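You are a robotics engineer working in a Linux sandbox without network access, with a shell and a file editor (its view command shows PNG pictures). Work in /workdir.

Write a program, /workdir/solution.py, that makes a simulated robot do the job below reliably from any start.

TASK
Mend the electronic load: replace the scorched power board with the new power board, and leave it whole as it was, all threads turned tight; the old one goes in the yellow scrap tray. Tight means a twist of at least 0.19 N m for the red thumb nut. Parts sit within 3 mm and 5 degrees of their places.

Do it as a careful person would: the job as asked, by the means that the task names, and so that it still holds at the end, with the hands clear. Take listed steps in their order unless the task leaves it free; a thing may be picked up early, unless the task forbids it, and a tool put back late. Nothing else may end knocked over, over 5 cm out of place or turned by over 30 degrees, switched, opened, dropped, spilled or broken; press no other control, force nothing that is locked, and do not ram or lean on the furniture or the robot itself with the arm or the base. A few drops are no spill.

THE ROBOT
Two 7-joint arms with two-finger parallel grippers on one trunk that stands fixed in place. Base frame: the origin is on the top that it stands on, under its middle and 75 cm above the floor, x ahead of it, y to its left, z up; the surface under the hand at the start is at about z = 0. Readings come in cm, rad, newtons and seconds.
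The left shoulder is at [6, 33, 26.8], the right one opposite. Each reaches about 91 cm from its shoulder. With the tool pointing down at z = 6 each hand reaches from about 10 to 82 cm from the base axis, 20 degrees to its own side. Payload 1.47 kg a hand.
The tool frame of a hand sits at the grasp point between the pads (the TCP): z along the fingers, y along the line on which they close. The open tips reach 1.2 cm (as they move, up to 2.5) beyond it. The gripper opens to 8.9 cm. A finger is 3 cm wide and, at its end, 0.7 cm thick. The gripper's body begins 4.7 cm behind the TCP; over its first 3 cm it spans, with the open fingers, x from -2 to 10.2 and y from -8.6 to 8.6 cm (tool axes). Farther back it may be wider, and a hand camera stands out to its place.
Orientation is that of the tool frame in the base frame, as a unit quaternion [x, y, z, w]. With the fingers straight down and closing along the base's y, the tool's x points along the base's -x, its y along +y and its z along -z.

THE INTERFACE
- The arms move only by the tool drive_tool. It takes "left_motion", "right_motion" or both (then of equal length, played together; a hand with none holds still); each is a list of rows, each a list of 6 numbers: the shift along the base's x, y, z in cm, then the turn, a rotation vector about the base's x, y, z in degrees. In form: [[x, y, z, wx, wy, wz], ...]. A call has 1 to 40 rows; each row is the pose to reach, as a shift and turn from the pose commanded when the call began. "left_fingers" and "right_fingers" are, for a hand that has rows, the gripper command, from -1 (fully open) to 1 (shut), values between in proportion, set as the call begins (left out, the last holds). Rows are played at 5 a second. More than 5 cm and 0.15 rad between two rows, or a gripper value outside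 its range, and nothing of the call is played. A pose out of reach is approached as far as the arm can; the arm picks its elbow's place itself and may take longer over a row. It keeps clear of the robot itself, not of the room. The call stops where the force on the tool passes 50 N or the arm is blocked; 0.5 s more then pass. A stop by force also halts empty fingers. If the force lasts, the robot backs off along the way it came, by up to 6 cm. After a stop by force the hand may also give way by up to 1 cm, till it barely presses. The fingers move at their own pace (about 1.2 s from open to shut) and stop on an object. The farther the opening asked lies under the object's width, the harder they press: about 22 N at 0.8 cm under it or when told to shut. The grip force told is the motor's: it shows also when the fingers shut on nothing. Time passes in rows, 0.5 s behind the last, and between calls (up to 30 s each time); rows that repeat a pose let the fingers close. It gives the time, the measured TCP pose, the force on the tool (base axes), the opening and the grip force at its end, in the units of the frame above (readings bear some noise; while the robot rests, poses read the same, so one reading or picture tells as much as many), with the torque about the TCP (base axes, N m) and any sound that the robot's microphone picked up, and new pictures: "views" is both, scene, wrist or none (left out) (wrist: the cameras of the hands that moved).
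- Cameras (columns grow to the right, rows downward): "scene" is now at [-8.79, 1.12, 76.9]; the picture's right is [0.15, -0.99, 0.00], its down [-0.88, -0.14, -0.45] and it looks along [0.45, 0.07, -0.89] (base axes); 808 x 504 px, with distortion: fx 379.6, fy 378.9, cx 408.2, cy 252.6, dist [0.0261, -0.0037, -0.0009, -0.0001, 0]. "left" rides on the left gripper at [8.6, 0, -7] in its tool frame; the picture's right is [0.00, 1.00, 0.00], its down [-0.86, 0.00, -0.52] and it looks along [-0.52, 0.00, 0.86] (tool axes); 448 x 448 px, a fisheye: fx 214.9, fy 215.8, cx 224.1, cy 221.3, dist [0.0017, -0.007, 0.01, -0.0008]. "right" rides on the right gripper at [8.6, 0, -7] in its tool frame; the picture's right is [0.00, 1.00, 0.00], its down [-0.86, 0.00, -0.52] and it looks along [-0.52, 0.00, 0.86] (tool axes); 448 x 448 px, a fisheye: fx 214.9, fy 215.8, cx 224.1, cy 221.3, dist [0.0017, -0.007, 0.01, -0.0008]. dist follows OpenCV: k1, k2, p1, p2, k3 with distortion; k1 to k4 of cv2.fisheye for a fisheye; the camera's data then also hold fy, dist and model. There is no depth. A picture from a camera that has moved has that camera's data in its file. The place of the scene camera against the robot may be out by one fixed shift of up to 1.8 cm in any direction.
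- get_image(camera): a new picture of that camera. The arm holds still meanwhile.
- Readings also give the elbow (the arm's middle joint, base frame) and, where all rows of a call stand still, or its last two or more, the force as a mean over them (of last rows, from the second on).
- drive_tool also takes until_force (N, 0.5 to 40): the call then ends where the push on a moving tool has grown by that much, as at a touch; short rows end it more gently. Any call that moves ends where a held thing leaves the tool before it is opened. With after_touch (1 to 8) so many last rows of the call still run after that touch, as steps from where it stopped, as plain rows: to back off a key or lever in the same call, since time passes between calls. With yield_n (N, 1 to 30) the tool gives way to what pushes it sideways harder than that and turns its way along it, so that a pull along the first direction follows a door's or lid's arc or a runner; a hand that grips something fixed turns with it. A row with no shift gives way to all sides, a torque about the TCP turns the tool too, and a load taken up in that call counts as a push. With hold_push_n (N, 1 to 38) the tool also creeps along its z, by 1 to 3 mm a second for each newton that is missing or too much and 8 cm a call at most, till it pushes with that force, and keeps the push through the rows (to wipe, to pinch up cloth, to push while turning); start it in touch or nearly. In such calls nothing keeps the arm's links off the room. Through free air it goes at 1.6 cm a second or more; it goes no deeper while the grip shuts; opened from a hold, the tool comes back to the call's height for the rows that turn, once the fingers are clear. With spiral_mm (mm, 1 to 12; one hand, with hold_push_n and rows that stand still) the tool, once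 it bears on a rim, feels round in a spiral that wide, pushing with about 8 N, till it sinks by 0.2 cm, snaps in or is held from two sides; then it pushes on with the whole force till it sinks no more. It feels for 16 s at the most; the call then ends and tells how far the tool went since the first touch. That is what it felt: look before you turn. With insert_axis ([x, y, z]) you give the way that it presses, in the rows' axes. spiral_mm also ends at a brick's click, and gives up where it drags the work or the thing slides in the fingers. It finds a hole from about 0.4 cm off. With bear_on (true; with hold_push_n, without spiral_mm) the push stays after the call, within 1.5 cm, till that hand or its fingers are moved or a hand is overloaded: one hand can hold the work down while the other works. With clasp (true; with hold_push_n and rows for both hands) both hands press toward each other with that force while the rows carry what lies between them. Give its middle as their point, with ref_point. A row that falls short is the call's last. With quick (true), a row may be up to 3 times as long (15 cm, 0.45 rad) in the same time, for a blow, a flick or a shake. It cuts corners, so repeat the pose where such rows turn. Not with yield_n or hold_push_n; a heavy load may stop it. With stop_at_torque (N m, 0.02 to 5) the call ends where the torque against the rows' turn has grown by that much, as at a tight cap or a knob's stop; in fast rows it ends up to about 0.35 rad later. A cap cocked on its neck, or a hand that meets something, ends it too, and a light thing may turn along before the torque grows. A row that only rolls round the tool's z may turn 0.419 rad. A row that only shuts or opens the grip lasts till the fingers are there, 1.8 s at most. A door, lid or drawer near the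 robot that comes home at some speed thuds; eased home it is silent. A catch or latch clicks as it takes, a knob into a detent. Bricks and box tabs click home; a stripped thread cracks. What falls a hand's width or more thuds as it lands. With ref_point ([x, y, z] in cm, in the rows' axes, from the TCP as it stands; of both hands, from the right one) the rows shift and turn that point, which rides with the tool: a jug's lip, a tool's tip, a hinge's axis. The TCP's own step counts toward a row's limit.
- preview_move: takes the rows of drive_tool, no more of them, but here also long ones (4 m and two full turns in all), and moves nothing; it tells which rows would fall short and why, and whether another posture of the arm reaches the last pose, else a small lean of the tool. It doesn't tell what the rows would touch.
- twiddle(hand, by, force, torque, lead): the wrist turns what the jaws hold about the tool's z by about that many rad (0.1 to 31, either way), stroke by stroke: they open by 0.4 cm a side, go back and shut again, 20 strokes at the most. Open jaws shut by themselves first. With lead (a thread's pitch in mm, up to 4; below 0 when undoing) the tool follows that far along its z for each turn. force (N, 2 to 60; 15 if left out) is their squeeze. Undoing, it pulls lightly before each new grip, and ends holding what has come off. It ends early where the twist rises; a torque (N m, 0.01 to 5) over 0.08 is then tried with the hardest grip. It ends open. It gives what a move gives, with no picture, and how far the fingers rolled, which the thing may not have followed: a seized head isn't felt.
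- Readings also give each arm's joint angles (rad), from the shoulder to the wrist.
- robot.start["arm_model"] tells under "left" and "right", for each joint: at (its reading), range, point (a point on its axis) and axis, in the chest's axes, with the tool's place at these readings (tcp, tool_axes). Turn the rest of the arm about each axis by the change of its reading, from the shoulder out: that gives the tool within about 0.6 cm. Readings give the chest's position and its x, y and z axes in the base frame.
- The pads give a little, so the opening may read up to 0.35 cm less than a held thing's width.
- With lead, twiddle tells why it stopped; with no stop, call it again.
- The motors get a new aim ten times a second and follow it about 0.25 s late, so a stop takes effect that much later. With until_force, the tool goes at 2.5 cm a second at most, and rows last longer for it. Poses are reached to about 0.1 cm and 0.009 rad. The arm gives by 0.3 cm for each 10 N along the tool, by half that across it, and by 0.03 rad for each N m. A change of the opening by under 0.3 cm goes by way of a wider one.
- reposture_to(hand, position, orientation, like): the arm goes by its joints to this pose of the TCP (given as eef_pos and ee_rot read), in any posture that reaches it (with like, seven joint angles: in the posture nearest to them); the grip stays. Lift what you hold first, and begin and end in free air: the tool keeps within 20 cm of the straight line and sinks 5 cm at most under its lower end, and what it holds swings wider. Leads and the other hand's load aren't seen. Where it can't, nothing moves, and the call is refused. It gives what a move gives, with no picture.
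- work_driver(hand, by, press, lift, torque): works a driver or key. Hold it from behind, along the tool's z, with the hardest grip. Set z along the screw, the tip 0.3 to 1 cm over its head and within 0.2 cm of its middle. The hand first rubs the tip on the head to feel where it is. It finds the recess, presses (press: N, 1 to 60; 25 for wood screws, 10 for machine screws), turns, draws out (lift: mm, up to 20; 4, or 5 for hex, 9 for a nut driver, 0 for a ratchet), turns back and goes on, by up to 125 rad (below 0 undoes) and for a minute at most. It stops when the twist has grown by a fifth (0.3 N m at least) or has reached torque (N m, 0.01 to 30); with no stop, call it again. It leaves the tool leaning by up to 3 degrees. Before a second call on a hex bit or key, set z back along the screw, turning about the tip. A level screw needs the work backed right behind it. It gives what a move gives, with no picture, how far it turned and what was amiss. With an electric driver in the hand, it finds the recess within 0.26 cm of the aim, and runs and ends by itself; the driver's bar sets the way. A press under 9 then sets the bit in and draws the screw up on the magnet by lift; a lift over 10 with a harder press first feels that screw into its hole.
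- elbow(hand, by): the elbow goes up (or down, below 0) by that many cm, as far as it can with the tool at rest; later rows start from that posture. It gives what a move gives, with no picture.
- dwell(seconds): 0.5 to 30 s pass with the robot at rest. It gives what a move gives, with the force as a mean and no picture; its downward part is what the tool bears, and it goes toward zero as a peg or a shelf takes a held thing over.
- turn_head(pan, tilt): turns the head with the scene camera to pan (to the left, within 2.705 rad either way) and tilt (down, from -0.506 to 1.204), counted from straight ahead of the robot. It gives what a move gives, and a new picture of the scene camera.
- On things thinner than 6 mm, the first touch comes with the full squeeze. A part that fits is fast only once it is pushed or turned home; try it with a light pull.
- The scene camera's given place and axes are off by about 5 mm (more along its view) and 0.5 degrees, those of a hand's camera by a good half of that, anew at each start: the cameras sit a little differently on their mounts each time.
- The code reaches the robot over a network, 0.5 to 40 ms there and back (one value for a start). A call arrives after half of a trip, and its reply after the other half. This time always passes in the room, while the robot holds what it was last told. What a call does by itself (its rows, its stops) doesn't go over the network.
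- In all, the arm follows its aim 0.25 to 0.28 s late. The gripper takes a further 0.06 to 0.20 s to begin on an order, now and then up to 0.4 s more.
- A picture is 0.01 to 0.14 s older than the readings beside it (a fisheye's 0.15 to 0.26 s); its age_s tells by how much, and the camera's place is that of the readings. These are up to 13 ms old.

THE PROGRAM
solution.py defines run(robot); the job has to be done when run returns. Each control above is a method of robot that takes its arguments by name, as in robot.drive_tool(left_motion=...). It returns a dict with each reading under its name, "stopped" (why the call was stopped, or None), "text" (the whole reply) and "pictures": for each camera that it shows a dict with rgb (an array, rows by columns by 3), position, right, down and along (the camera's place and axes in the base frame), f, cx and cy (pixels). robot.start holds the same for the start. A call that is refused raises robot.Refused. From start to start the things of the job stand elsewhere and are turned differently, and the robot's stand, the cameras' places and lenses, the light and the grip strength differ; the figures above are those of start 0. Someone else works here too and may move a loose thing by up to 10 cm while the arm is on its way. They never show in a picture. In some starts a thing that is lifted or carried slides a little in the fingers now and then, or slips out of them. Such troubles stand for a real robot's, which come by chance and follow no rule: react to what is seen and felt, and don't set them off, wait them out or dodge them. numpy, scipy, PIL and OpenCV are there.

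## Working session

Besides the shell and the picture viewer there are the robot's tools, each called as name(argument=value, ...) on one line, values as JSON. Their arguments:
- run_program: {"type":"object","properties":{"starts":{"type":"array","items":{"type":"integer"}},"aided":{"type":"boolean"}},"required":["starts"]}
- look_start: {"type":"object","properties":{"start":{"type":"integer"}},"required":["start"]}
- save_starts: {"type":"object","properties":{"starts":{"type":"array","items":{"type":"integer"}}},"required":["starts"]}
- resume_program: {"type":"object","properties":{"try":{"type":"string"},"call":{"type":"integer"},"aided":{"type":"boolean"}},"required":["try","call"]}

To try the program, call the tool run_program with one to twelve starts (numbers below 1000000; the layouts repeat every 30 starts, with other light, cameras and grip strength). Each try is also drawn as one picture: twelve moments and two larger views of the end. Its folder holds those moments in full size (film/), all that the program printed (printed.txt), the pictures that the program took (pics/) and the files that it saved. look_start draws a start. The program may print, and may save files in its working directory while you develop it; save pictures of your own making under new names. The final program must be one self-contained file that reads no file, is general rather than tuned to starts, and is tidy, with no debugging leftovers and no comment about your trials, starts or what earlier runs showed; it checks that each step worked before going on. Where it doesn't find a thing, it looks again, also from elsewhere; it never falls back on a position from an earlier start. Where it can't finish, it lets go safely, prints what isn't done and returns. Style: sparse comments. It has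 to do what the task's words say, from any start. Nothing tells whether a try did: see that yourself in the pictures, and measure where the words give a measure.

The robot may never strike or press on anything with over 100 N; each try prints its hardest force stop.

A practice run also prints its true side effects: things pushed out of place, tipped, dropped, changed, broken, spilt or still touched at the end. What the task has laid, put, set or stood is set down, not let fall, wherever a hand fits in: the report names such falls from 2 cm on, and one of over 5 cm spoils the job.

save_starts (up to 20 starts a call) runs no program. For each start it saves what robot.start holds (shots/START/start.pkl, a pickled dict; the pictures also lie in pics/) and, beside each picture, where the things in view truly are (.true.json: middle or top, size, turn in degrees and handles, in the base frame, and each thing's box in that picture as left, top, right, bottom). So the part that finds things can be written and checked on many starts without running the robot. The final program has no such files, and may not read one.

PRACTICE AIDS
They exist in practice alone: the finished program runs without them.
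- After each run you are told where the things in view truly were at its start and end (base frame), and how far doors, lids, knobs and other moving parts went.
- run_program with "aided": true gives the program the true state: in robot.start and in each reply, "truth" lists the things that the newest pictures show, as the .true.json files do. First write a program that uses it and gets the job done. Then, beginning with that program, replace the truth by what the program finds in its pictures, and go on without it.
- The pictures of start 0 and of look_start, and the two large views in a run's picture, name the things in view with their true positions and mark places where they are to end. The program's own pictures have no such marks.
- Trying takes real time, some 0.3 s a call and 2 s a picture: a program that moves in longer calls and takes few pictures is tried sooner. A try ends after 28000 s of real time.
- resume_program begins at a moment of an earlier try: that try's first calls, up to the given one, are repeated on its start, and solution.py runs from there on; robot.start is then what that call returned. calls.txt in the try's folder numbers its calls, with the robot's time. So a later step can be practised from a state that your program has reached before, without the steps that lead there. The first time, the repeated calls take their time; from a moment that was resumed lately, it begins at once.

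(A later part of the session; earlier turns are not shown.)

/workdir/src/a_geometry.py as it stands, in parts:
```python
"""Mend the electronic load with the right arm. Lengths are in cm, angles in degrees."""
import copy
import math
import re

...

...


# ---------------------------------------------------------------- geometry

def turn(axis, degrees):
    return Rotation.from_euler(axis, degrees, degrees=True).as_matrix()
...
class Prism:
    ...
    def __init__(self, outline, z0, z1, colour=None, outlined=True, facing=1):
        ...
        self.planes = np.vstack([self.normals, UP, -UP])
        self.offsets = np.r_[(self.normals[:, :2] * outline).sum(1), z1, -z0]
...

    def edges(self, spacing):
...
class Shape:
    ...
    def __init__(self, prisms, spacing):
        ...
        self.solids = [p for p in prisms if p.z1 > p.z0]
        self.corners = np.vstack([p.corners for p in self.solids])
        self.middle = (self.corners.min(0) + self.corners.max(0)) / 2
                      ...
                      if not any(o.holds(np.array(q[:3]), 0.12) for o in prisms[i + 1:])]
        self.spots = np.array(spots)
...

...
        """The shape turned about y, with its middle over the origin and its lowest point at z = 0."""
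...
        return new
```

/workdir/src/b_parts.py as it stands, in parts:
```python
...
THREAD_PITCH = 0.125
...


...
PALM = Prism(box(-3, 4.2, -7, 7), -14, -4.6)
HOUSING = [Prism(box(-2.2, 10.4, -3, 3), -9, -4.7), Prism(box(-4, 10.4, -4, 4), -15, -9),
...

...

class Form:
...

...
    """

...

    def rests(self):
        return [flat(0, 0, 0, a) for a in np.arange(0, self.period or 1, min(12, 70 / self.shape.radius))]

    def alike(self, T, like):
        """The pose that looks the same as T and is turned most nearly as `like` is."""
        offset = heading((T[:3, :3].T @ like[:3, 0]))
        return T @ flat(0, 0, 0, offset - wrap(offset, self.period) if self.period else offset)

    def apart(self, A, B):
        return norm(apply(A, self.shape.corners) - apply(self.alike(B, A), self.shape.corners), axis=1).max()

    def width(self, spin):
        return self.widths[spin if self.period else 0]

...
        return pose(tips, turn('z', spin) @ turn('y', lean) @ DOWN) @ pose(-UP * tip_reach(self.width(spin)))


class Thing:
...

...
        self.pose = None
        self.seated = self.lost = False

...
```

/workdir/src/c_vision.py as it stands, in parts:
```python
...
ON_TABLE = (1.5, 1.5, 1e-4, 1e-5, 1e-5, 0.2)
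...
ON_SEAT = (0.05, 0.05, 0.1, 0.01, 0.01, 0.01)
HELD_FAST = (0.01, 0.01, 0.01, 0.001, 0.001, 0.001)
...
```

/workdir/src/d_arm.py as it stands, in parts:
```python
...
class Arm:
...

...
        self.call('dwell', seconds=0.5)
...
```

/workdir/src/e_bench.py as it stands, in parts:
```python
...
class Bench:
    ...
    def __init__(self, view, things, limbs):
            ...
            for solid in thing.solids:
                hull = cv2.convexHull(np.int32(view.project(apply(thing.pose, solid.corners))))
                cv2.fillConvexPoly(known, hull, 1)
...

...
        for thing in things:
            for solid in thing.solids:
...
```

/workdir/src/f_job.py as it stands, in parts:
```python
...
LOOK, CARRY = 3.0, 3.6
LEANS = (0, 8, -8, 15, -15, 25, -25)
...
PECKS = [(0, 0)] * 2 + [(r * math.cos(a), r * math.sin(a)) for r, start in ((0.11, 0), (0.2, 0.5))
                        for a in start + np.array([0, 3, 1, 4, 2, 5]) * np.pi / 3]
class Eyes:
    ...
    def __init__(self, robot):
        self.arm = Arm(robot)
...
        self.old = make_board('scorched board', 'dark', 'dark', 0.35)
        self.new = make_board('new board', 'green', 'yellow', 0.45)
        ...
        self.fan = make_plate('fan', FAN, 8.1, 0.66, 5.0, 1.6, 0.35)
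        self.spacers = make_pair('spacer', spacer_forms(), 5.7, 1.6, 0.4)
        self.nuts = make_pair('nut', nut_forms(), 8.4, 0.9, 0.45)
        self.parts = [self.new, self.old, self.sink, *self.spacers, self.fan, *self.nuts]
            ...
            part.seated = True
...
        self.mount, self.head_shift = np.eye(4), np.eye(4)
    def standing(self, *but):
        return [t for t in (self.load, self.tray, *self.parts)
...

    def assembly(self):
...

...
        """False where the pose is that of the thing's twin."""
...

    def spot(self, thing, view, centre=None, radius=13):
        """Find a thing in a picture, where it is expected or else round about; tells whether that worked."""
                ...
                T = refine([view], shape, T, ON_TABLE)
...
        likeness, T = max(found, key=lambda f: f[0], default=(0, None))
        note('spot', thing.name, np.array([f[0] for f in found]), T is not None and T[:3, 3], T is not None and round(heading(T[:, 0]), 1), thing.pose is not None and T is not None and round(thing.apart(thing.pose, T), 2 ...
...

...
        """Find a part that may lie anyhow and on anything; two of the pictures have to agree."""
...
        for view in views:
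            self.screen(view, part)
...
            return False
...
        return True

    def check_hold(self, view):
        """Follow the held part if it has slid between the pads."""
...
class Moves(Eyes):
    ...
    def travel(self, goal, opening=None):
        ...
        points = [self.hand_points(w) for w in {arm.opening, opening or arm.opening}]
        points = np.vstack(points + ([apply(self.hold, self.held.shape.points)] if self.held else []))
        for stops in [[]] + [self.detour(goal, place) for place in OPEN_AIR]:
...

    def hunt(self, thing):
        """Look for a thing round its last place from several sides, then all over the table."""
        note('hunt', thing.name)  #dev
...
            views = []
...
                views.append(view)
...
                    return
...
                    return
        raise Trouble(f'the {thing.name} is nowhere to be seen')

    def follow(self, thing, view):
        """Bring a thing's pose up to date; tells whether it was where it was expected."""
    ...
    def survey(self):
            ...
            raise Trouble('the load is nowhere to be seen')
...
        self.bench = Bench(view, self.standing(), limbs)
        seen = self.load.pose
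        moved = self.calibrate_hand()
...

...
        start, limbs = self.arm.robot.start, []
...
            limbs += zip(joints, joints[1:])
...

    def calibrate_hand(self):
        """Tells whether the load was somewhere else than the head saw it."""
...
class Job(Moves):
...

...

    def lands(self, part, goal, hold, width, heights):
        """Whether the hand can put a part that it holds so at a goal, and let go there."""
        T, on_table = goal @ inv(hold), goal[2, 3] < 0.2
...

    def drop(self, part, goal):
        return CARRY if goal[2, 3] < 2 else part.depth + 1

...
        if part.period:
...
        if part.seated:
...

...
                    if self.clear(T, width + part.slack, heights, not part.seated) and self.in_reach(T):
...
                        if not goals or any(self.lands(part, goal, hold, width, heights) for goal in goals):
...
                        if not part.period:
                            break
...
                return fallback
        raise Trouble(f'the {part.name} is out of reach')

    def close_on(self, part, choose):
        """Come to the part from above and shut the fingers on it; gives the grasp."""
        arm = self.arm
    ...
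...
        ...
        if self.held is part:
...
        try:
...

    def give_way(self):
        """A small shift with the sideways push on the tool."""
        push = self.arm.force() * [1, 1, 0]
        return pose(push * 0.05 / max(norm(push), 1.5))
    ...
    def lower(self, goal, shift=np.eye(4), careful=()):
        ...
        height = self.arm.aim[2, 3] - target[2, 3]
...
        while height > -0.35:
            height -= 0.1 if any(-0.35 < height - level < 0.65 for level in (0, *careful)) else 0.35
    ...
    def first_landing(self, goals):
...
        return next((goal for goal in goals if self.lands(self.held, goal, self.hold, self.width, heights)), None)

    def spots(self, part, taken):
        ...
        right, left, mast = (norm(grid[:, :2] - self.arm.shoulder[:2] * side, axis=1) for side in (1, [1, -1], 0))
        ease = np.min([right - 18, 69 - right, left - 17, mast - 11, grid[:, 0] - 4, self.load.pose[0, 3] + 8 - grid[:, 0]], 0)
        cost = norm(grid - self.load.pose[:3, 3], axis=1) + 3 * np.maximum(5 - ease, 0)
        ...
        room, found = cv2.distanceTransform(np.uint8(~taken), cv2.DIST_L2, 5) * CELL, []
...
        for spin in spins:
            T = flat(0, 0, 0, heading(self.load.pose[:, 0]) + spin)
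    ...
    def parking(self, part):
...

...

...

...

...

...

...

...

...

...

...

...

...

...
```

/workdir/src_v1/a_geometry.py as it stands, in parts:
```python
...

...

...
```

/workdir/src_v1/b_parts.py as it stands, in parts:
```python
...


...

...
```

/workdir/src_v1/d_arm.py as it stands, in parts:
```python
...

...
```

```bash
cd /workdir && cp -r src src_v1 && python3 - <<'E'
import re
def sub(f, a, b, n=1):
    s = open(f).read()
    assert s.count(a) >= 1, (f, a[:60])
    assert n != 1 or s.count(a) == 1, (f, a[:60], s.count(a))
    open(f, 'w').write(s.replace(a, b))
def between(f, a, b, new):
    s = open(f).read(); i = s.index(a); j = s.index(b, i) if b else len(s)
    open(f, 'w').write(s[:i] + new + s[j:])
A, B, C, D, E_, F = ['src/' + n for n in 'a_geometry.py b_parts.py c_vision.py d_arm.py e_bench.py f_job.py'.split()]
sub(A, 'import math\n', 'import copy\nimport math\n')
sub(A, """        self.offsets = np.r_[(self.normals[:, :2] * outline).sum(1), z1, -z0]
""", """        self.offsets = np.r_[(self.normals[:, :2] * outline).sum(1), z1, -z0]
        self.corners = np.array([[*p, z] for p in outline for z in (z0, z1)])
""")
sub(A, """    def corners(self):
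        return np.array([[*p, z] for p in self.outline for z in (self.z0, self.z1)])

""", "")
sub(A, 'p.corners() for', 'p.corners for')
sub(E_, 'solid.corners()', 'solid.corners', 2)
sub(A, """        self.spots = np.array(spots)
""", """        self.spots = np.array(spots)
        self.points = np.vstack([p.face(z, 1.0, 0) for p in self.solids for z in (p.z0, p.z1)] + [self.corners])

    def pitched(self, degrees):
        \"\"\"The shape turned about y, with its middle over the origin and its lowest point at z = 0.\"\"\"
        R, new = turn('y', degrees), copy.copy(self)
        T = pose([-(R @ self.middle)[0], 0, -(self.corners @ R[2]).min()], R)
        new.corners, new.middle, new.points = (apply(T, p) for p in (self.corners, self.middle, self.points))
        new.edges = np.hstack([apply(T, self.edges[:, :3])] + [self.edges[:, i:i + 3] @ R.T for i in (3, 6, 9)])
        new.spots = np.c_[apply(T, self.spots[:, :3]), self.spots[:, 3:6] @ R.T, self.spots[:, 6]]
        new.solids = [copy.copy(p) for p in self.solids]
        for p in new.solids:
            p.planes, p.corners = p.planes @ R.T, apply(T, p.corners)
            p.offsets = p.offsets + p.planes @ T[:3, 3]
        return new
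""")
sub(B, "TIGHT = 0.26\n", "TIGHT, TIGHT_ENOUGH = 0.27, 0.235\n")
sub(B, "Prism(box(-4, 10.4, -4, 4), -20, -9), Prism(disc(6), -30, -15)]", "Prism(box(-4, 10.4, -4, 4), -15, -9),\n           *[Prism(disc(6), z - 6, z) for z in (-15, -21, -27)]]")
between(B, 'class Thing:', None, '''class Form:
    """One way in which a thing can lie.

    `period` is the turn after which it looks the same, 0 if it is round. `pinch` is where the fingertips go, `widths`
    what they then hold at each spin of the hand, and `tipping` the two leans of the hand that tip it toward upright.
    """

    def __init__(self, shape, period, pinch=None, widths=None, tipping=None, solids=None):
        self.shape, self.period, self.solids = shape, period, solids or shape.solids
        self.pinch, self.widths, self.tipping = np.array(pinch), widths, tipping

    def rests(self):
        return [flat(0, 0, 0, a) for a in np.arange(0, self.period or 1, min(12, 70 / self.shape.radius))]

    def alike(self, T, like):
        """The pose that looks the same as T and is turned most nearly as `like` is."""
        offset = heading((T[:3, :3].T @ like[:3, 0]))
        return T @ flat(0, 0, 0, offset - wrap(offset, self.period) if self.period else offset)

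    def apart(self, A, B):
        return norm(apply(A, self.shape.corners) - apply(self.alike(B, A), self.shape.corners), axis=1).max()

    def width(self, spin):
        return self.widths[spin if self.period else 0]

    def grasp(self, spin, lean, offset=0.0):
        """The tool's pose in the thing's frame."""
        tips = self.pinch + turn('z', spin)[:, 0] * offset + UP * 1.3 * abs(math.sin(math.radians(lean)))
        return pose(tips, turn('z', spin) @ turn('y', lean) @ DOWN) @ pose(-UP * tip_reach(self.width(spin)))


class Thing:
    """It has the attributes of its present form; the first form is upright. `sure` is the likeness that tells it."""

    def __init__(self, name, forms, sure):
        self.name, self.forms, self.form, self.sure = name, forms, forms[0], sure
        self.pose = None
        self.seated = self.lost = False

    def __getattr__(self, name):
        return getattr(self.form, name)

    def middle(self):
        return apply(self.pose, self.shape.middle)


class Part(Thing):
    """`rim` is the height that it passes on the way to its seat, `slack` how much wider the fingers open."""

    def __init__(self, name, forms, sure, seat, rim, slack):
        super().__init__(name, forms, sure)
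        self.seat, self.depth, self.slack = pose(seat), rim - seat[2], slack
        self.round = not self.period


def make_board(name, plate, connector, sure):
    form = Form(Shape(board(plate, connector), 0.3), 360, (-2.67, 0, 0.66), {0: 2.61, -90: 1.25, 180: 2.61, 90: 1.25})
    return Part(name, [form], sure, (0, 0, 4.6), FRAME_TOP, 1.4)


def make_plate(name, prisms, z, tips, width, slack, sure):
    form = Form(Shape(prisms, 0.35), 180, (0, 0, tips), {0: width, 180: width})
    return Part(name, [form], sure, (1.4, 0, z), STUD_TOP, slack)


def make_pair(name, forms, z, slack, sure):
    return [Part(f'{side} {name}', forms, sure, (x, y, z), STUD_TOP, slack) for side, (x, y) in zip(('left', 'right'), STUDS)]


def spacer_forms():
    shape = Shape(SPACER, 0.17)
    return [Form(shape, 0, (0, 0, 0.88), {0: 1.8}),
            Form(shape.pitched(-90), 180, (0, 0, 0.3), {0: 1.8, 180: 1.8, 90: 2.4, -90: 2.4}, (-18, 62))]


def nut_forms():
    shape, across = Shape(NUT, 0.17), {0: 2.55, 180: 2.55}
    return [Form(shape, 0, (0, 0, 0.8), across), Form(shape.pitched(180), 0, (0, 0, 0.3), across, (-8, 62)),
            Form(shape.pitched(-90), 360, (0, 0, 0.4), {**across, 90: 1.94, -90: 1.94}, (-18, 62)),
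            Form(shape.pitched(-59), 360, (0, 0, 0.5), across, (-8, 50))]
''')
sub(C, "ON_SEAT =", "ON_LEDGE = (1.5, 1.5, 0.1, 1e-5, 1e-5, 0.3)\nANYHOW = (2, 2, 2, 0.3, 0.3, 0.3)\nON_SEAT =")
sub(E_, """    def heights(self, things):
        heights = self.fixed.copy()
""", """    def heights(self, things, clutter=True):
        heights = self.fixed * np.float32(clutter)
""")
sub(D, "        note('feel', np.array(readings)[:, 5], np.mean(readings, 0))  #dev\n", "")
between(D, "    def feel(self", None, '''    def force(self):
        self.call('dwell', seconds=0.5)
        return np.array(self.reply.get('right_mean force', self.reply['right_wrist_force']))
''')

sub(F, "LEANS = (0, 8, -8, 15, -15, 25, -25)\n", """LEANS = (0, 8, -8, 15, -15, 25, -25)
OFFSETS = (0, 0.6, -0.6, 1.1, -1.1)
TIPPING_OFFSET = -0.35
LOOKOUTS = [(20, 0, 0), (20, 20, 0), (40, 0, 0), (36, 30, 0), (48, 16, 0), (10, 12, 0), (22, -16, 0)]
TIME_LIMIT = 2400
""")
between(F, "        self.load = Thing(", "        self.old = ", """        on_load = [LOAD[0], *walls(4.24, 2.94, 0.3, 4.6, FRAME_TOP), *LOAD[2:]]
        on_tray = [Prism(TRAY[0].outline, 0, TRAY_FLOOR), *walls(6.2, 4.7, 0.3, 0, 2.8)]
        self.load = Thing('load', [Form(Shape(LOAD, 0.4), 360, solids=on_load)], 0.5)
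        self.tray = Thing('scrap tray', [Form(Shape(TRAY, 0.6), 180, solids=on_tray)], 0.4)
""")
sub(F, "make_pair('spacer', SPACER, 5.7, 0.88, 1.8, 1.6, 0.4)", "make_pair('spacer', spacer_forms(), 5.7, 1.6, 0.4)")
sub(F, "make_pair('nut', NUT, 8.4, 0.8, 2.55, 0.9, 0.45)", "make_pair('nut', nut_forms(), 8.4, 0.9, 0.45)")
sub(F, "self.held = self.hold = self.bench = None", "self.held = self.hold = self.width = self.bench = None")
sub(F, "if t.pose is not None and t is not self.held and t not in but]", "\n                if t.pose is not None and not t.lost and t not in (self.held, *but)]")
sub(F, "*self.parts) \n", "*self.parts)\n")
sub(F, """                found.append((view.likeness(shape, T), T))
        likeness""", """                found.append((view.likeness(shape, T) * self.is_own(thing, T), T))
        likeness""")
sub(F, """    def spot(self, thing""", """    def is_own(self, thing, T):
        \"\"\"False where the pose is that of the thing's twin.\"\"\"
        return all(norm(apply(T, thing.shape.middle) - t.middle()) > 1.3 for t in self.standing(thing) if t.forms is thing.forms)

    def spot(self, thing""")
sub(F, """    def check_hold(self""", """    def spot_fallen(self, part, views, centre):
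        \"\"\"Find a part that may lie anyhow and on anything; two of the pictures have to agree.\"\"\"
        ground, found = self.bench.heights(self.standing(part), clutter=False), []
        for view in views:
            self.screen(view, part)
        for form in part.forms:
            rests, spread, levels = form.rests(), ON_LEDGE, [ground]
            if not part.round:
                slopes = [pose(UP, turn(axis, a)) for axis in 'xy' for a in (-20, 20)]
                rests, spread = rests + [T @ slope for T in rests[::2] for slope in slopes], ANYHOW
                levels = [ground * 0, np.minimum(ground, 4.6), grown(ground, 1)]
            for view, level in [(view, level) for view in views[-2:] for level in levels]:
                for T in view.guesses(form.shape, rests, centre, 18, lambda p: level[cells(p)], 3 if part.round else 5):
                    T = refine([view], form.shape, T, spread, reaches=(8, 5, 3, 2))
                    if view.likeness(form.shape, T) > 0.6 * part.sure and self.is_own(part, T):
                        T = refine(views, form.shape, T, spread, reaches=(8, 5, 3, 2, 2))
                        second, best = sorted(v.likeness(form.shape, T) for v in views)[-2:]
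                        found.append((min((best + second) / 2, 1.3 * second), form, T))
        likeness, form, T = max(found, key=lambda f: f[0], default=(0, None, None))
        note('fallen', part.name, [(round(f[0], 2), part.forms.index(f[1])) for f in sorted(found, key=lambda f: -f[0])[:9]], T is not None and (T[:3, 3], round(heading(T[:, 0])), round(tilt(T))))  #dev
        if likeness < part.sure:
            return False
        if tilt(T) < 3:
            T = flat(*T[:2, 3], T[2, 3] * (T[2, 3] > 0.25), heading(T[:, 0]))
        part.form, part.pose, part.lost = form, T, False
        return True

    def check_hold(self""")
sub(F, "apply(self.hold, self.held.points)", "apply(self.hold, self.held.shape.points)")
between(F, "    def hunt(self", "    def follow(", '''    def hunt(self, thing):
        """Look for a thing round its last place from several sides, then all over the table."""
        note('hunt', thing.name)  #dev
        for count, place in enumerate([thing.middle(), *np.array(LOOKOUTS, float)]):
            views = []
            for view in self.views_of(place, (-20, -160) if count else (-20, -110, -200, -260, 20), 16):
                views.append(view)
                if not thing.lost and self.spot(thing, view, place, 18):
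                    return
                if thing in self.parts and len(views) > 1 and self.spot_fallen(thing, views, place):
                    return
        raise Trouble(f'the {thing.name} is nowhere to be seen')

''')
sub(F, "        self.map_bench(view)\n        seen", "        limbs = self.limbs()\n        self.bench = Bench(view, self.standing(), limbs)\n        seen")
sub(F, "            self.map_bench(view)\n", "            self.bench = Bench(view, self.standing(), limbs)\n")
between(F, "    def map_bench(", "    def calibrate_hand(", '''    def limbs(self):
        start, limbs = self.arm.robot.start, []
        for side in ('left', 'right'):
            shoulder, hand = np.add(start['arm_model'][side]['point'][0], start['chest position']), self.arm.hand(side)
            joints = [shoulder * [1, 1, 0], shoulder, self.arm.reply[f'{side}_elbow'], apply(hand, -24 * UP), hand[:3, 3]]
            limbs += zip(joints, joints[1:])
        return limbs

''')
between(F, "    def lands(self", "    def give_way(", '''    def obstacles(self, *but):
        return grown(self.bench.heights(self.standing(*but)), 0.25)

    def lands(self, part, goal, hold, width, heights):
        """Whether the hand can put a part that it holds so at a goal, and let go there."""
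        T, on_table = goal @ inv(hold), goal[2, 3] < 0.2
        return (self.clear(T, width + part.slack, heights, on_table)
                and (not part.tipping or self.tipping_spin(part, goal, heights, [0]) is not None)
                and self.in_reach(T, self.drop(part, goal)))

    def drop(self, part, goal):
        return CARRY if goal[2, 3] < 2 else part.depth + 1

    def spins(self, part):
        if part.period:
            return list(part.widths)
        if part.seated:
            return [heading(part.pose[:3, :3].T @ self.load.pose[:3, 1]) + a for a in (180, 0)]
        return sorted(range(0, 360, 20), key=lambda s: abs(wrap(heading(part.pose[:, 0]) + s + 40)))

    def choose_grasp(self, part, goals, leans):
        """A spin, lean and offset at which the hand can take the part; if there is one, such as serves at a goal too."""
        heights, fallback = self.obstacles(part), None
        for offset in OFFSETS:
            for lean in leans:
                for spin in self.spins(part):
                    T, width = part.pose @ part.grasp(spin, lean, offset), part.width(spin)
                    if self.clear(T, width + part.slack, heights, not part.seated) and self.in_reach(T):
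                        hold = inv(part.grasp(spin if part.period else 0, lean, offset))
                        if not goals or any(self.lands(part, goal, hold, width, heights) for goal in goals):
                            return spin, lean, offset
                        fallback = fallback or (spin, lean, offset)
                        if not part.period:
                            break
            if fallback:
                return fallback
        raise Trouble(f'the {part.name} is out of reach')

    def close_on(self, part, choose):
        """Come to the part from above and shut the fingers on it; gives the grasp."""
        arm = self.arm
        for _ in range(5):
            way = choose()
            note('grasp', part.name, np.array(way))  #dev
            grasp, width = part.grasp(*way), part.width(way[0])
            self.travel(raised(part.pose @ grasp, LOOK), width + part.slack)
            if self.follow(self.load if part.seated else part, self.look()):
                break
        else:
            raise Trouble(f'the {part.name} does not stay in its place')
        target = part.pose @ grasp
        arm.go(arm.between(arm.aim, raised(target, LOOK - 0.5), 2))
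        try:
            if arm.meets(target, 5) and (arm.tool - target)[2, 3] > 0.25:
                raise Trouble(f'the fingers met something above the {part.name}')
            self.shut(part, width)
        except Trouble:
            part.lost = not part.seated
            raise
        return way

    def shut(self, part, width):
        self.arm.grip(0)
        if abs(self.arm.opening - width) > 0.3:
            note('opening', self.arm.opening)  #dev
            self.arm.grip(width + part.slack)
            raise Trouble(f'the fingers did not get the {part.name}')

    def have(self, part, spin, *way):
        """The pads have centred the part and turned it square; along them it is where it was seen."""
        shift = apply(inv(self.arm.tool) @ part.pose, part.pinch) - apply(inv(part.grasp(spin, *way)), part.pinch)
        self.held, self.hold = part, pose(shift * [1, 0, 1]) @ inv(part.grasp(spin if part.period else 0, *way))
        self.width = self.arm.holding = part.width(spin)

    def lift(self, part, goals=(), leans=LEANS):
        if part.seated and part in self.nuts:
            self.unscrew(part)
        else:
            self.have(part, *self.close_on(part, lambda: self.choose_grasp(part, goals, leans)))
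        rim = part.seat[2, 3] + part.depth if part.pose[2, 3] > 3 else 0
        top = raised(self.arm.aim, 1 + max(0, rim - apply(part.pose, part.shape.corners)[:, 2].min()))
        part.seated = False
        for _ in range(6):
            if not self.arm.meets(top, 8):
                return
            top = self.give_way() @ top
        raise Trouble(f'the {part.name} is stuck')

    def tipping_spin(self, part, P, heights, spins):
        """A spin of the hand at which there is room to tip a part that lies at P."""
        heights = np.where(heights > 0, heights, -1)
        for spin in spins:
            ends = [P @ part.grasp(spin, lean, TIPPING_OFFSET) for lean in part.tipping[::-1]]
            if P[2, 3] < 0.2 and all(self.clear(T, part.width(spin) + part.slack, heights) for T in ends):
                if all(self.in_reach(T) for T in ends):
                    return spin
        return None

    def tip_up(self, part):
        """Turn a fallen part a quarter toward upright, after moving it to where there is room for that."""
        def choose():
            spins = range(0, 360, part.period) if part.period else self.spins(part)
            spin = self.tipping_spin(part, part.pose, self.obstacles(part), spins) if part.tipping else None
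            if spin is None:
                raise Cramped(f'there is no room to tip the {part.name}')
            return spin, part.tipping[0], TIPPING_OFFSET

        if self.held is part:
            return self.set_down(part)
        try:
            spin, lean, offset = self.close_on(part, choose)
        except Cramped:
            return self.lift(part) if part.tipping else None
        self.have(part, spin, lean, offset)
        goal = part.pose @ part.grasp(spin, part.tipping[1], offset)
        self.arm.rise(1, 8)
        self.travel(raised(goal, CARRY - 0.8))
        self.arm.meets(raised(goal, 0.7), 3)
        self.arm.meets(raised(goal, -0.5), 3, 0.12)
        self.let_go(self.arm.tool @ self.hold)
        part.lost = True

    def take(self, part, goals=(), leans=LEANS):
        for _ in range(9):
            if part.lost:
                self.hunt(part)
            if part.tipping:
                self.tip_up(part)
            elif self.held is not part:
                self.lift(part, goals, leans)
            else:
                return
        raise Trouble(f'the {part.name} cannot be stood upright')

''')
sub(A, '''

# ---------------------------------------------------------------- geometry''', '''

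class Cramped(Trouble):
    """There is no room for the hand."""


# ---------------------------------------------------------------- geometry''')
sub(F, "self.arm.feel(1)[:3] * [1, 1, 0]", "self.arm.force() * [1, 1, 0]")
sub(F, "        start, span = self.arm.aim[:3, 3] - target[:3, 3], max(height + 0.35, 0.1)\n", "        start = self.arm.aim[:3, 3] - target[:3, 3]\n")
sub(F, """        heights = grown(self.bench.heights(self.standing()), 0.25)
        return next(""", """        heights = self.obstacles()
        return next(""")
sub(F, "mast - 12, grid", "mast - 11, grid")
sub(F, """        for spin in (0, -45, -90, 45, -135, 90, -180):
""", """        spins = (-110, -80, -140, -50, -170) if part.tipping else (0, -45, -90, 45, -135, 90, -180)
        for spin in spins:
""")
sub(F, "apply(T, part.points))].min(1) > (1.5 if part.period == 180 else 2.2)", "apply(T, part.shape.points))].min(1) > (2.2 if part.round else 1.5)")
sub(F, "abs(spin) / 25", "abs(spin - spins[0]) / 25")
sub(F, "if p.seated and self.old.seated or p is part]", "if p is part or p.seated and self.old.seated and not part.tipping]")
between(F, "    def park(self", "        goal = self.parking(part)", '''    def park(self, part):
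        self.take(part)
        self.set_down(part)

    def set_down(self, part):
''')
sub(F, """                self.park(part)
                raise Trouble(f'the {part.name} needs another grip')""", """                self.set_down(part)
                raise Trouble(f'the {part.name} needs another grip')""")
sub(F, "        return part is not self.held and (abs(", "        return part in self.standing() and (abs(")
sub(F, """    def scrap(self, part):
""", """    def scrap(self, part):
        if part.lost:
            self.hunt(part)
        if self.in_tray(part):
            return
""")
sub(F, "for strokes of up to 170 degrees", "for its strokes")
sub(F, "heights, best = grown(self.bench.heights(self.standing(nut)), 0.25), (0, 0, 0)", "heights, best = self.obstacles(nut), (0, 0, 0)")
sub(F, "np.arange(-150, 151, 12.0)", "np.arange(-144, 145, 12.0)")
sub(F, "low > max(0, high - 14) and", "low > 0 and")
between(F, "    def stroke(self", "    def on_thread(", '''    def swing(self, centre, degrees, climb):
        """Rows that turn the hand about an upright axis."""
        start = self.arm.aim
        count = max(1, math.ceil(abs(degrees) / (21 if tilt(start @ pose(axes=DOWN)) < 0.6 else 8)))
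        return [flat(*centre[:2], climb * t, degrees * t) @ flat(*-centre[:2]) @ start for t in np.arange(1, count + 1) / count]

    def stroke(self, centre, degrees, climb, **options):
        return self.arm.play(self.swing(centre, degrees, climb), **options)

    def regrip(self, nut, spin, lean):
        """Open, turn back to the given spin, and shut on the nut again."""
        arm, target = self.arm, nut.pose @ nut.grasp(spin, lean)
        rows = self.swing(nut.pose[:3, 3], arm.attitude(target)[0] - arm.attitude(arm.aim)[0], 0)
        arm.grip(nut.width(0) + nut.slack)
        arm.go(rows + arm.between(rows[-1], target, 1))
        self.shut(nut, nut.width(0))

''')
sub(F, """        goal = self.carry(nut, lambda: [self.load.pose @ nut.seat @ flat(0, 0, 0, high)], self.load)
        for goal, shift in self.pecks(nut, goal):
""", """        self.take(nut, (), (lean, *LEANS))
        goal = self.carry(nut, lambda: [self.load.pose @ nut.seat @ flat(0, 0, 0, high)], self.load)
        for goal, shift in self.pecks(nut, goal):
            if nut.apart(self.hold, inv(nut.grasp(0, lean))) > 0.4 or norm(rotvec((self.hold @ nut.grasp(0, lean))[:3, :3])) > 5:
                self.set_down(nut)
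                raise Trouble(f'the {nut.name} needs another grip')
""")
between(F, "    def screw_on(self", "    def steps(self", '''    def screw_on(self, nut):
        arm, snugs = self.arm, 0
        lean, low, high = self.grip_on_stud(nut, 2) if nut.seated else self.start_thread(nut)
        for _ in range(math.ceil(1.5 * nut.depth / THREAD_PITCH * 360 / (high - low)) + 3):
            before = arm.attitude(arm.aim)[0]
            snug = self.stroke(nut.pose[:3, 3], low - high, THREAD_PITCH * (low - high) / 360, stop_at_torque=0.12)
            climb = THREAD_PITCH * (arm.attitude(arm.aim)[0] - before) / 360
            nut.pose = raised(nut.pose, max(climb, nut.seat[2, 3] - nut.pose[2, 3]))
            note('stroke', round(nut.pose[2, 3], 3), snug and snug[:70], arm.reply['right_wrist_force'], arm.reply['right_ft_torque'])  #dev
            self.regrip(nut, high, lean)
            if snug or nut.pose[2, 3] < nut.seat[2, 3] + 0.01:
                if self.tighten(nut):
                    self.held, self.width = nut, nut.width(0)
                    self.let_go(self.load.pose @ nut.seat)
                    return self.confirm(nut)
                snugs += 1
                if snugs > 3:
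                    break
                self.regrip(nut, high, lean)
        raise Trouble(f'the {nut.name} does not get tight')

    def tighten(self, nut):
        """Turn on in small steps, reading the twist before the pads creep; tells whether it got high enough."""
        twists = [0.0] * 3
        while len(twists) < 16 and np.mean(twists[-3:]) < TIGHT:
            self.stroke(nut.pose[:3, 3], -4, 0)
            twists.append(self.arm.reply['right_ft_torque'][2])
        note('twists', np.array(twists[3:]), self.arm.reply['right_grip_force'])  #dev
        return np.mean(twists[-3:]) >= TIGHT or np.convolve(twists, np.ones(4) / 4).max() > TIGHT_ENOUGH

    def recover(self):
        """Get the hand clear after a step has failed."""
        arm = self.arm
        if self.held and not arm.holding:
            part, self.held = self.held, None
            part.pose, part.seated, part.lost = arm.tool @ self.hold, False, True
        if not self.held and arm.opening < 3.4:
            arm.grip(3.4)
        if arm.aim[2, 3] < 15:
            arm.rise(LOOK, 10)

    def insist(self, step, part):
        for attempt in range(6):
            if self.arm.reply['clock'] > TIME_LIMIT:
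                break
            try:
                if attempt:
                    self.recover()
                return step(part)
            except (Trouble, self.arm.robot.Refused) as trouble:
                print(f'{part.name}: {trouble}')
                note('TROUBLE', part.name, trouble)  #dev
        raise Trouble(f'gave up on the {part.name}')

''')
sub(F, """        if self.held:
            self.park(self.held)
""", """        if self.held:
            try:
                self.set_down(self.held)
            except Trouble:
                self.recover()
        if self.held:
            self.arm.rise(-self.arm.aim[2, 3], 3, 0.3)
            self.let_go(self.arm.tool @ self.hold)
""")
E
python3 - <<'E'
import pickle
sh=pickle.load(open('/workdir/runs/013_start31/shots.pkl','rb'))
print([t for t in sh[10][2]['truth'] if 'nut' in t['name'] or 'sink' in t['name']])
E
cat > dev/y.py <<'E'
exec(open('/workdir/dev/replay.py').read()); VERBOSE[0]=True
sh = pickle.load(open('/workdir/runs/013_start31/shots.pkl', 'rb'))
def state(shot, job=None):
    class R: pass
    r = R(); r.start = pickle.load(open('/workdir/shots/0/start.pkl', 'rb')); job = Job(r); st = shot[2]['state']; job.arm.reply = shot[3]; job.mount = st['mount']
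    for t in (job.load, job.tray, *job.parts): t.pose, t.seated = st['poses'][t.name][:2]
    v = View(sh[0][2]['pictures']['scene']); job.bench = Bench(v, job.standing(), []); return job
for i in (8, 10):
    job = state(sh[i]); v = View(sh[i][2]['pictures']['right'], job.mount); v.hand = [(fingers(8.8) + [PALM], job.arm.tool)]
    job.nuts[0].lost = True; t0 = time.time(); job.spot_fallen(job.nuts[0], [v, v], job.nuts[0].middle()); print(time.time() - t0)
    job.in_reach = lambda T, a=3: True
    print(job.choose_grasp(job.nuts[0], (), LEANS))
    for p in (job.new, job.spacers[0]):
        p.lost = True; t0 = time.time(); job.spot_fallen(p, [v, v], np.array([25, 15, 0.])); print(time.time() - t0)
E
python3 dev/y.py
```

```text
[{'name': 'heat sink', 'centre': [37.4, 19.0, 6.5], 'size': [13.6, 4.6, 2.6], 'yaw': -90.0, 'tilt': 0, 'foot_top_z': [5.2, 7.8]}, {'name': 'red thumb nut', 'centre': [35.4, 3.4, 1.0], 'size': [2.6, 2.6, 2.0], 'yaw': 174.0, 'tilt': 180, 'foot_top_z': [0.0, 2.0]}, {'name': 'red thumb nut', 'centre': [37.4, 13.4, 9.4], 'size': [2.6, 2.6, 2.0], 'yaw': -90.0, 'tilt': 0, 'foot_top_z': [8.4, 10.4]}]Traceback (most recent call last):
  File "/workdir/dev/y.py", line 9, in <module>
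    job = state(sh[i]); v = View(sh[i][2]['pictures']['right'], job.mount); v.hand = [(fingers(8.8) + [PALM], job.arm.tool)]
  File "/workdir/dev/y.py", line 7, in state
    v = View(sh[0][2]['pictures']['scene']); job.bench = Bench(v, job.standing(), []); return job
                                                         ~~~~~^^^^^^^^^^^^^^^^^^^^^^^
  File "/workdir/src/e_bench.py", line 36, in __init__
    for point in np.vstack([np.linspace(a, b, 30) for a, b in limbs]):
                 ~~~~~~~~~^^^^^^^^^^^^^^^^^^^^^^^^^^^^^^^^^^^^^^^^^^^
    return _nx.concatenate(arrs, 0, dtype=dtype, casting=casting)
           ~~~~~~~~~~~~~~~^^^^^^^^^^^^^^^^^^^^^^^^^^^^^^^^^^^^^^^
ValueError: need at least one array to concatenate
```

```bash
cd /workdir && grep -c "def tip_up" src/f_job.py && sed -i 's/job.standing(), \[\])/job.standing(), job.limbs())/' dev/y.py && timeout 200 python3 dev/y.py
```

```text
1
fallen left nut [(np.float64(0.78), 0), (np.float64(0.78), 0), (np.float64(0.61), 3), (np.float64(0.61), 3), (np.float64(0.59), 3), (np.float64(0.59), 3), (np.float64(0.57), 3), (np.float64(0.57), 3), (np.float64(0.51), 1)] (array([31.38,  6.51, -0.24]), 6, 0)
3.039019823074341
(280, 0, 0)
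fallen new board [(np.float64(0.92), 0), (np.float64(0.92), 0), (np.float64(0.92), 0), (np.float64(0.92), 0), (np.float64(0.92), 0), (np.float64(0.92), 0), (np.float64(0.44), 0), (np.float64(0.44), 0), (np.float64(0.41), 0)] (array([20.83, 24.73, -0.31]), 145, 1)
13.173063278198242
fallen left spacer [(np.float64(0.55), 0), (np.float64(0.55), 0)] (array([42.45, 11.75, -0.  ]), 17, 0)
0.5201096534729004
fallen left nut [(np.float64(0.76), 1), (np.float64(0.76), 1), (np.float64(0.72), 0), (np.float64(0.72), 0), (np.float64(0.69), 3), (np.float64(0.69), 3), (np.float64(0.66), 3), (np.float64(0.66), 3), (np.float64(0.58), 3)] (array([35.35,  3.37, -0.06]), 0, 0)
2.76102876663208Traceback (most recent call last):
  File "/workdir/dev/y.py", line 12, in <module>
    print(job.choose_grasp(job.nuts[0], (), LEANS))
          ~~~~~~~~~~~~~~~~^^^^^^^^^^^^^^^^^^^^^^^^
  File "/workdir/src/f_job.py", line 341, in choose_grasp
    raise Trouble(f'the {part.name} is out of reach')
Trouble: the left nut is out of reach
```

```bash
cd /workdir && sed -i 's/^ON_LEDGE = .*/ON_LEDGE = (1.5, 1.5, 0.01, 1e-5, 1e-5, 0.3)/' src/c_vision.py && cat > dev/y2.py <<'E'
exec(open('/workdir/dev/y.py').read().split('for i in (8')[0])
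job = state(sh[10]); n = job.nuts[0]; n.form = n.forms[1]; n.pose = flat(35.35, 3.37)
im = showmap(job, extra=[apply(n.pose @ n.grasp(0, 0, -1.1), job.hand_points(3.45))])
sc = sh[0][2]['pictures']['scene']['rgb'][..., ::-1]
cv2.imwrite('v/a.png', np.hstack([im[280:784, 160:800], sc]))
h = job.obstacles(n)
for sp in (0, 20, 180):
  for off in OFFSETS:
    P = apply(n.pose @ n.grasp(sp, 0, off), job.hand_points(3.45)); d = h[cells(P)] - P[:, 2]; print(sp, off, d.max(), P[d.argmax()])
E
python3 dev/y2.py
```

```text
0 0 5.191674388517935 [37.05 12.17  5.15]
0 0.6 5.191674388517935 [37.65 12.17  5.15]
0 -0.6 5.191674388517935 [36.45 12.17  5.15]
0 1.1 5.191674388517935 [38.15 12.17  5.15]
0 -1.1 3.2316743503709624 [35.95 12.17  5.15]
20 0 2.5016744266649074 [36.23  5.47  0.3 ]
20 0.6 3.2316743503709633 [34.5  12.43  5.15]
20 -0.6 2.5016744266649074 [36.82  2.12  0.3 ]
20 1.1 3.2316743503709633 [34.97 12.6   5.15]
20 -1.1 2.5016744266649074 [36.65  1.1   0.3 ]
180 0 5.191674388517935 [37.05 12.17  5.15]
180 0.6 5.191674388517935 [36.45 12.17  5.15]
180 -0.6 5.191674388517935 [36.52 12.17  5.15]
180 1.1 3.2316743503709624 [34.82 12.17  5.15]
180 -1.1 5.191674388517935 [37.02 12.17  5.15]
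```

View /workdir/v/a.png

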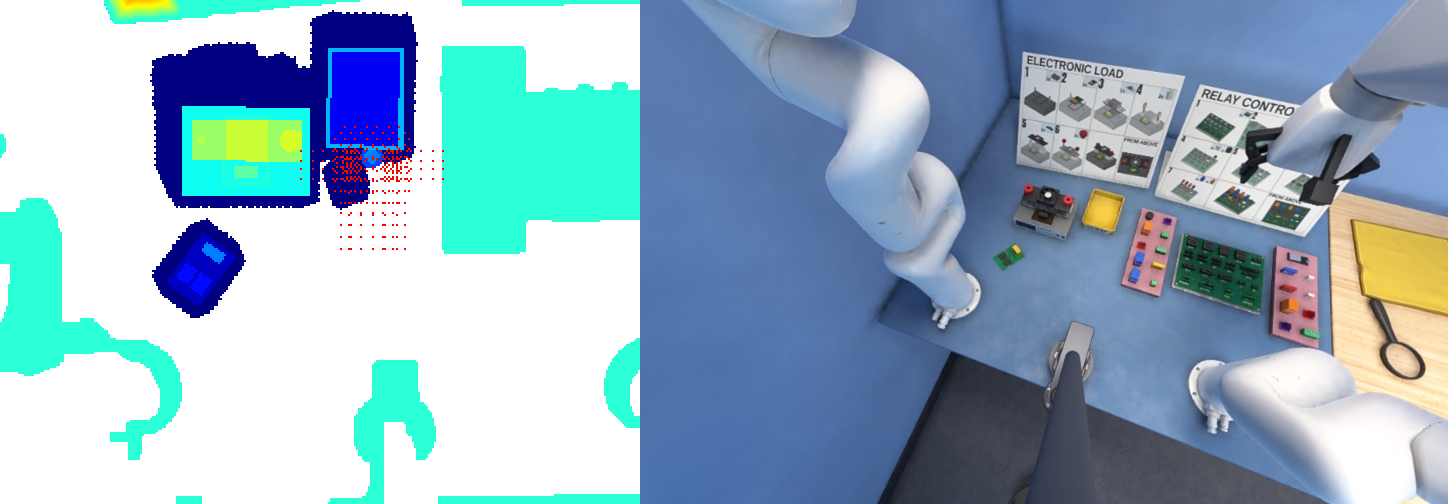

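```bash
cd /workdir && cat > dev/y3.py <<'E'
exec(open('/workdir/dev/y.py').read().split('for i in (8')[0])
ims = []
for i in (8, 9):
    job = state(sh[i]); v = View(sh[i][2]['pictures']['right'], job.mount); T = job.arm.tool
    im = sh[i][2]['pictures']['right']['rgb'][..., ::-1]; im = np.uint8(255 * (im / 255.) ** 0.5); im = cv2.resize(im, None, fx=3, fy=3, interpolation=cv2.INTER_CUBIC)
    px = lambda p: np.int32(v.project(apply(T, p)) * 3 + 1)
    for z in range(-6, 3):
        cv2.polylines(im, [px([[1.3, y, z] for y in np.arange(-9, 9.1, .5)])], False, (0, 255, 255), 1); cv2.putText(im, str(z), px([1.3, 0.1, z]).tolist(), 0, .6, (0, 0, 255), 2)
    for y in range(-9, 10):
        cv2.polylines(im, [px([[1.3, y, z] for z in np.arange(-6, 2.1, .5)])], False, (0, 255, 255), 1); cv2.putText(im, str(y), px([1.3, y, 2.2]).tolist(), 0, .6, (0, 0, 255), 2)
    ims.append(im[640:1200])
cv2.imwrite('v/a.png', np.vstack(ims))
E
python3 dev/y3.py
```

```text
(no output)
```

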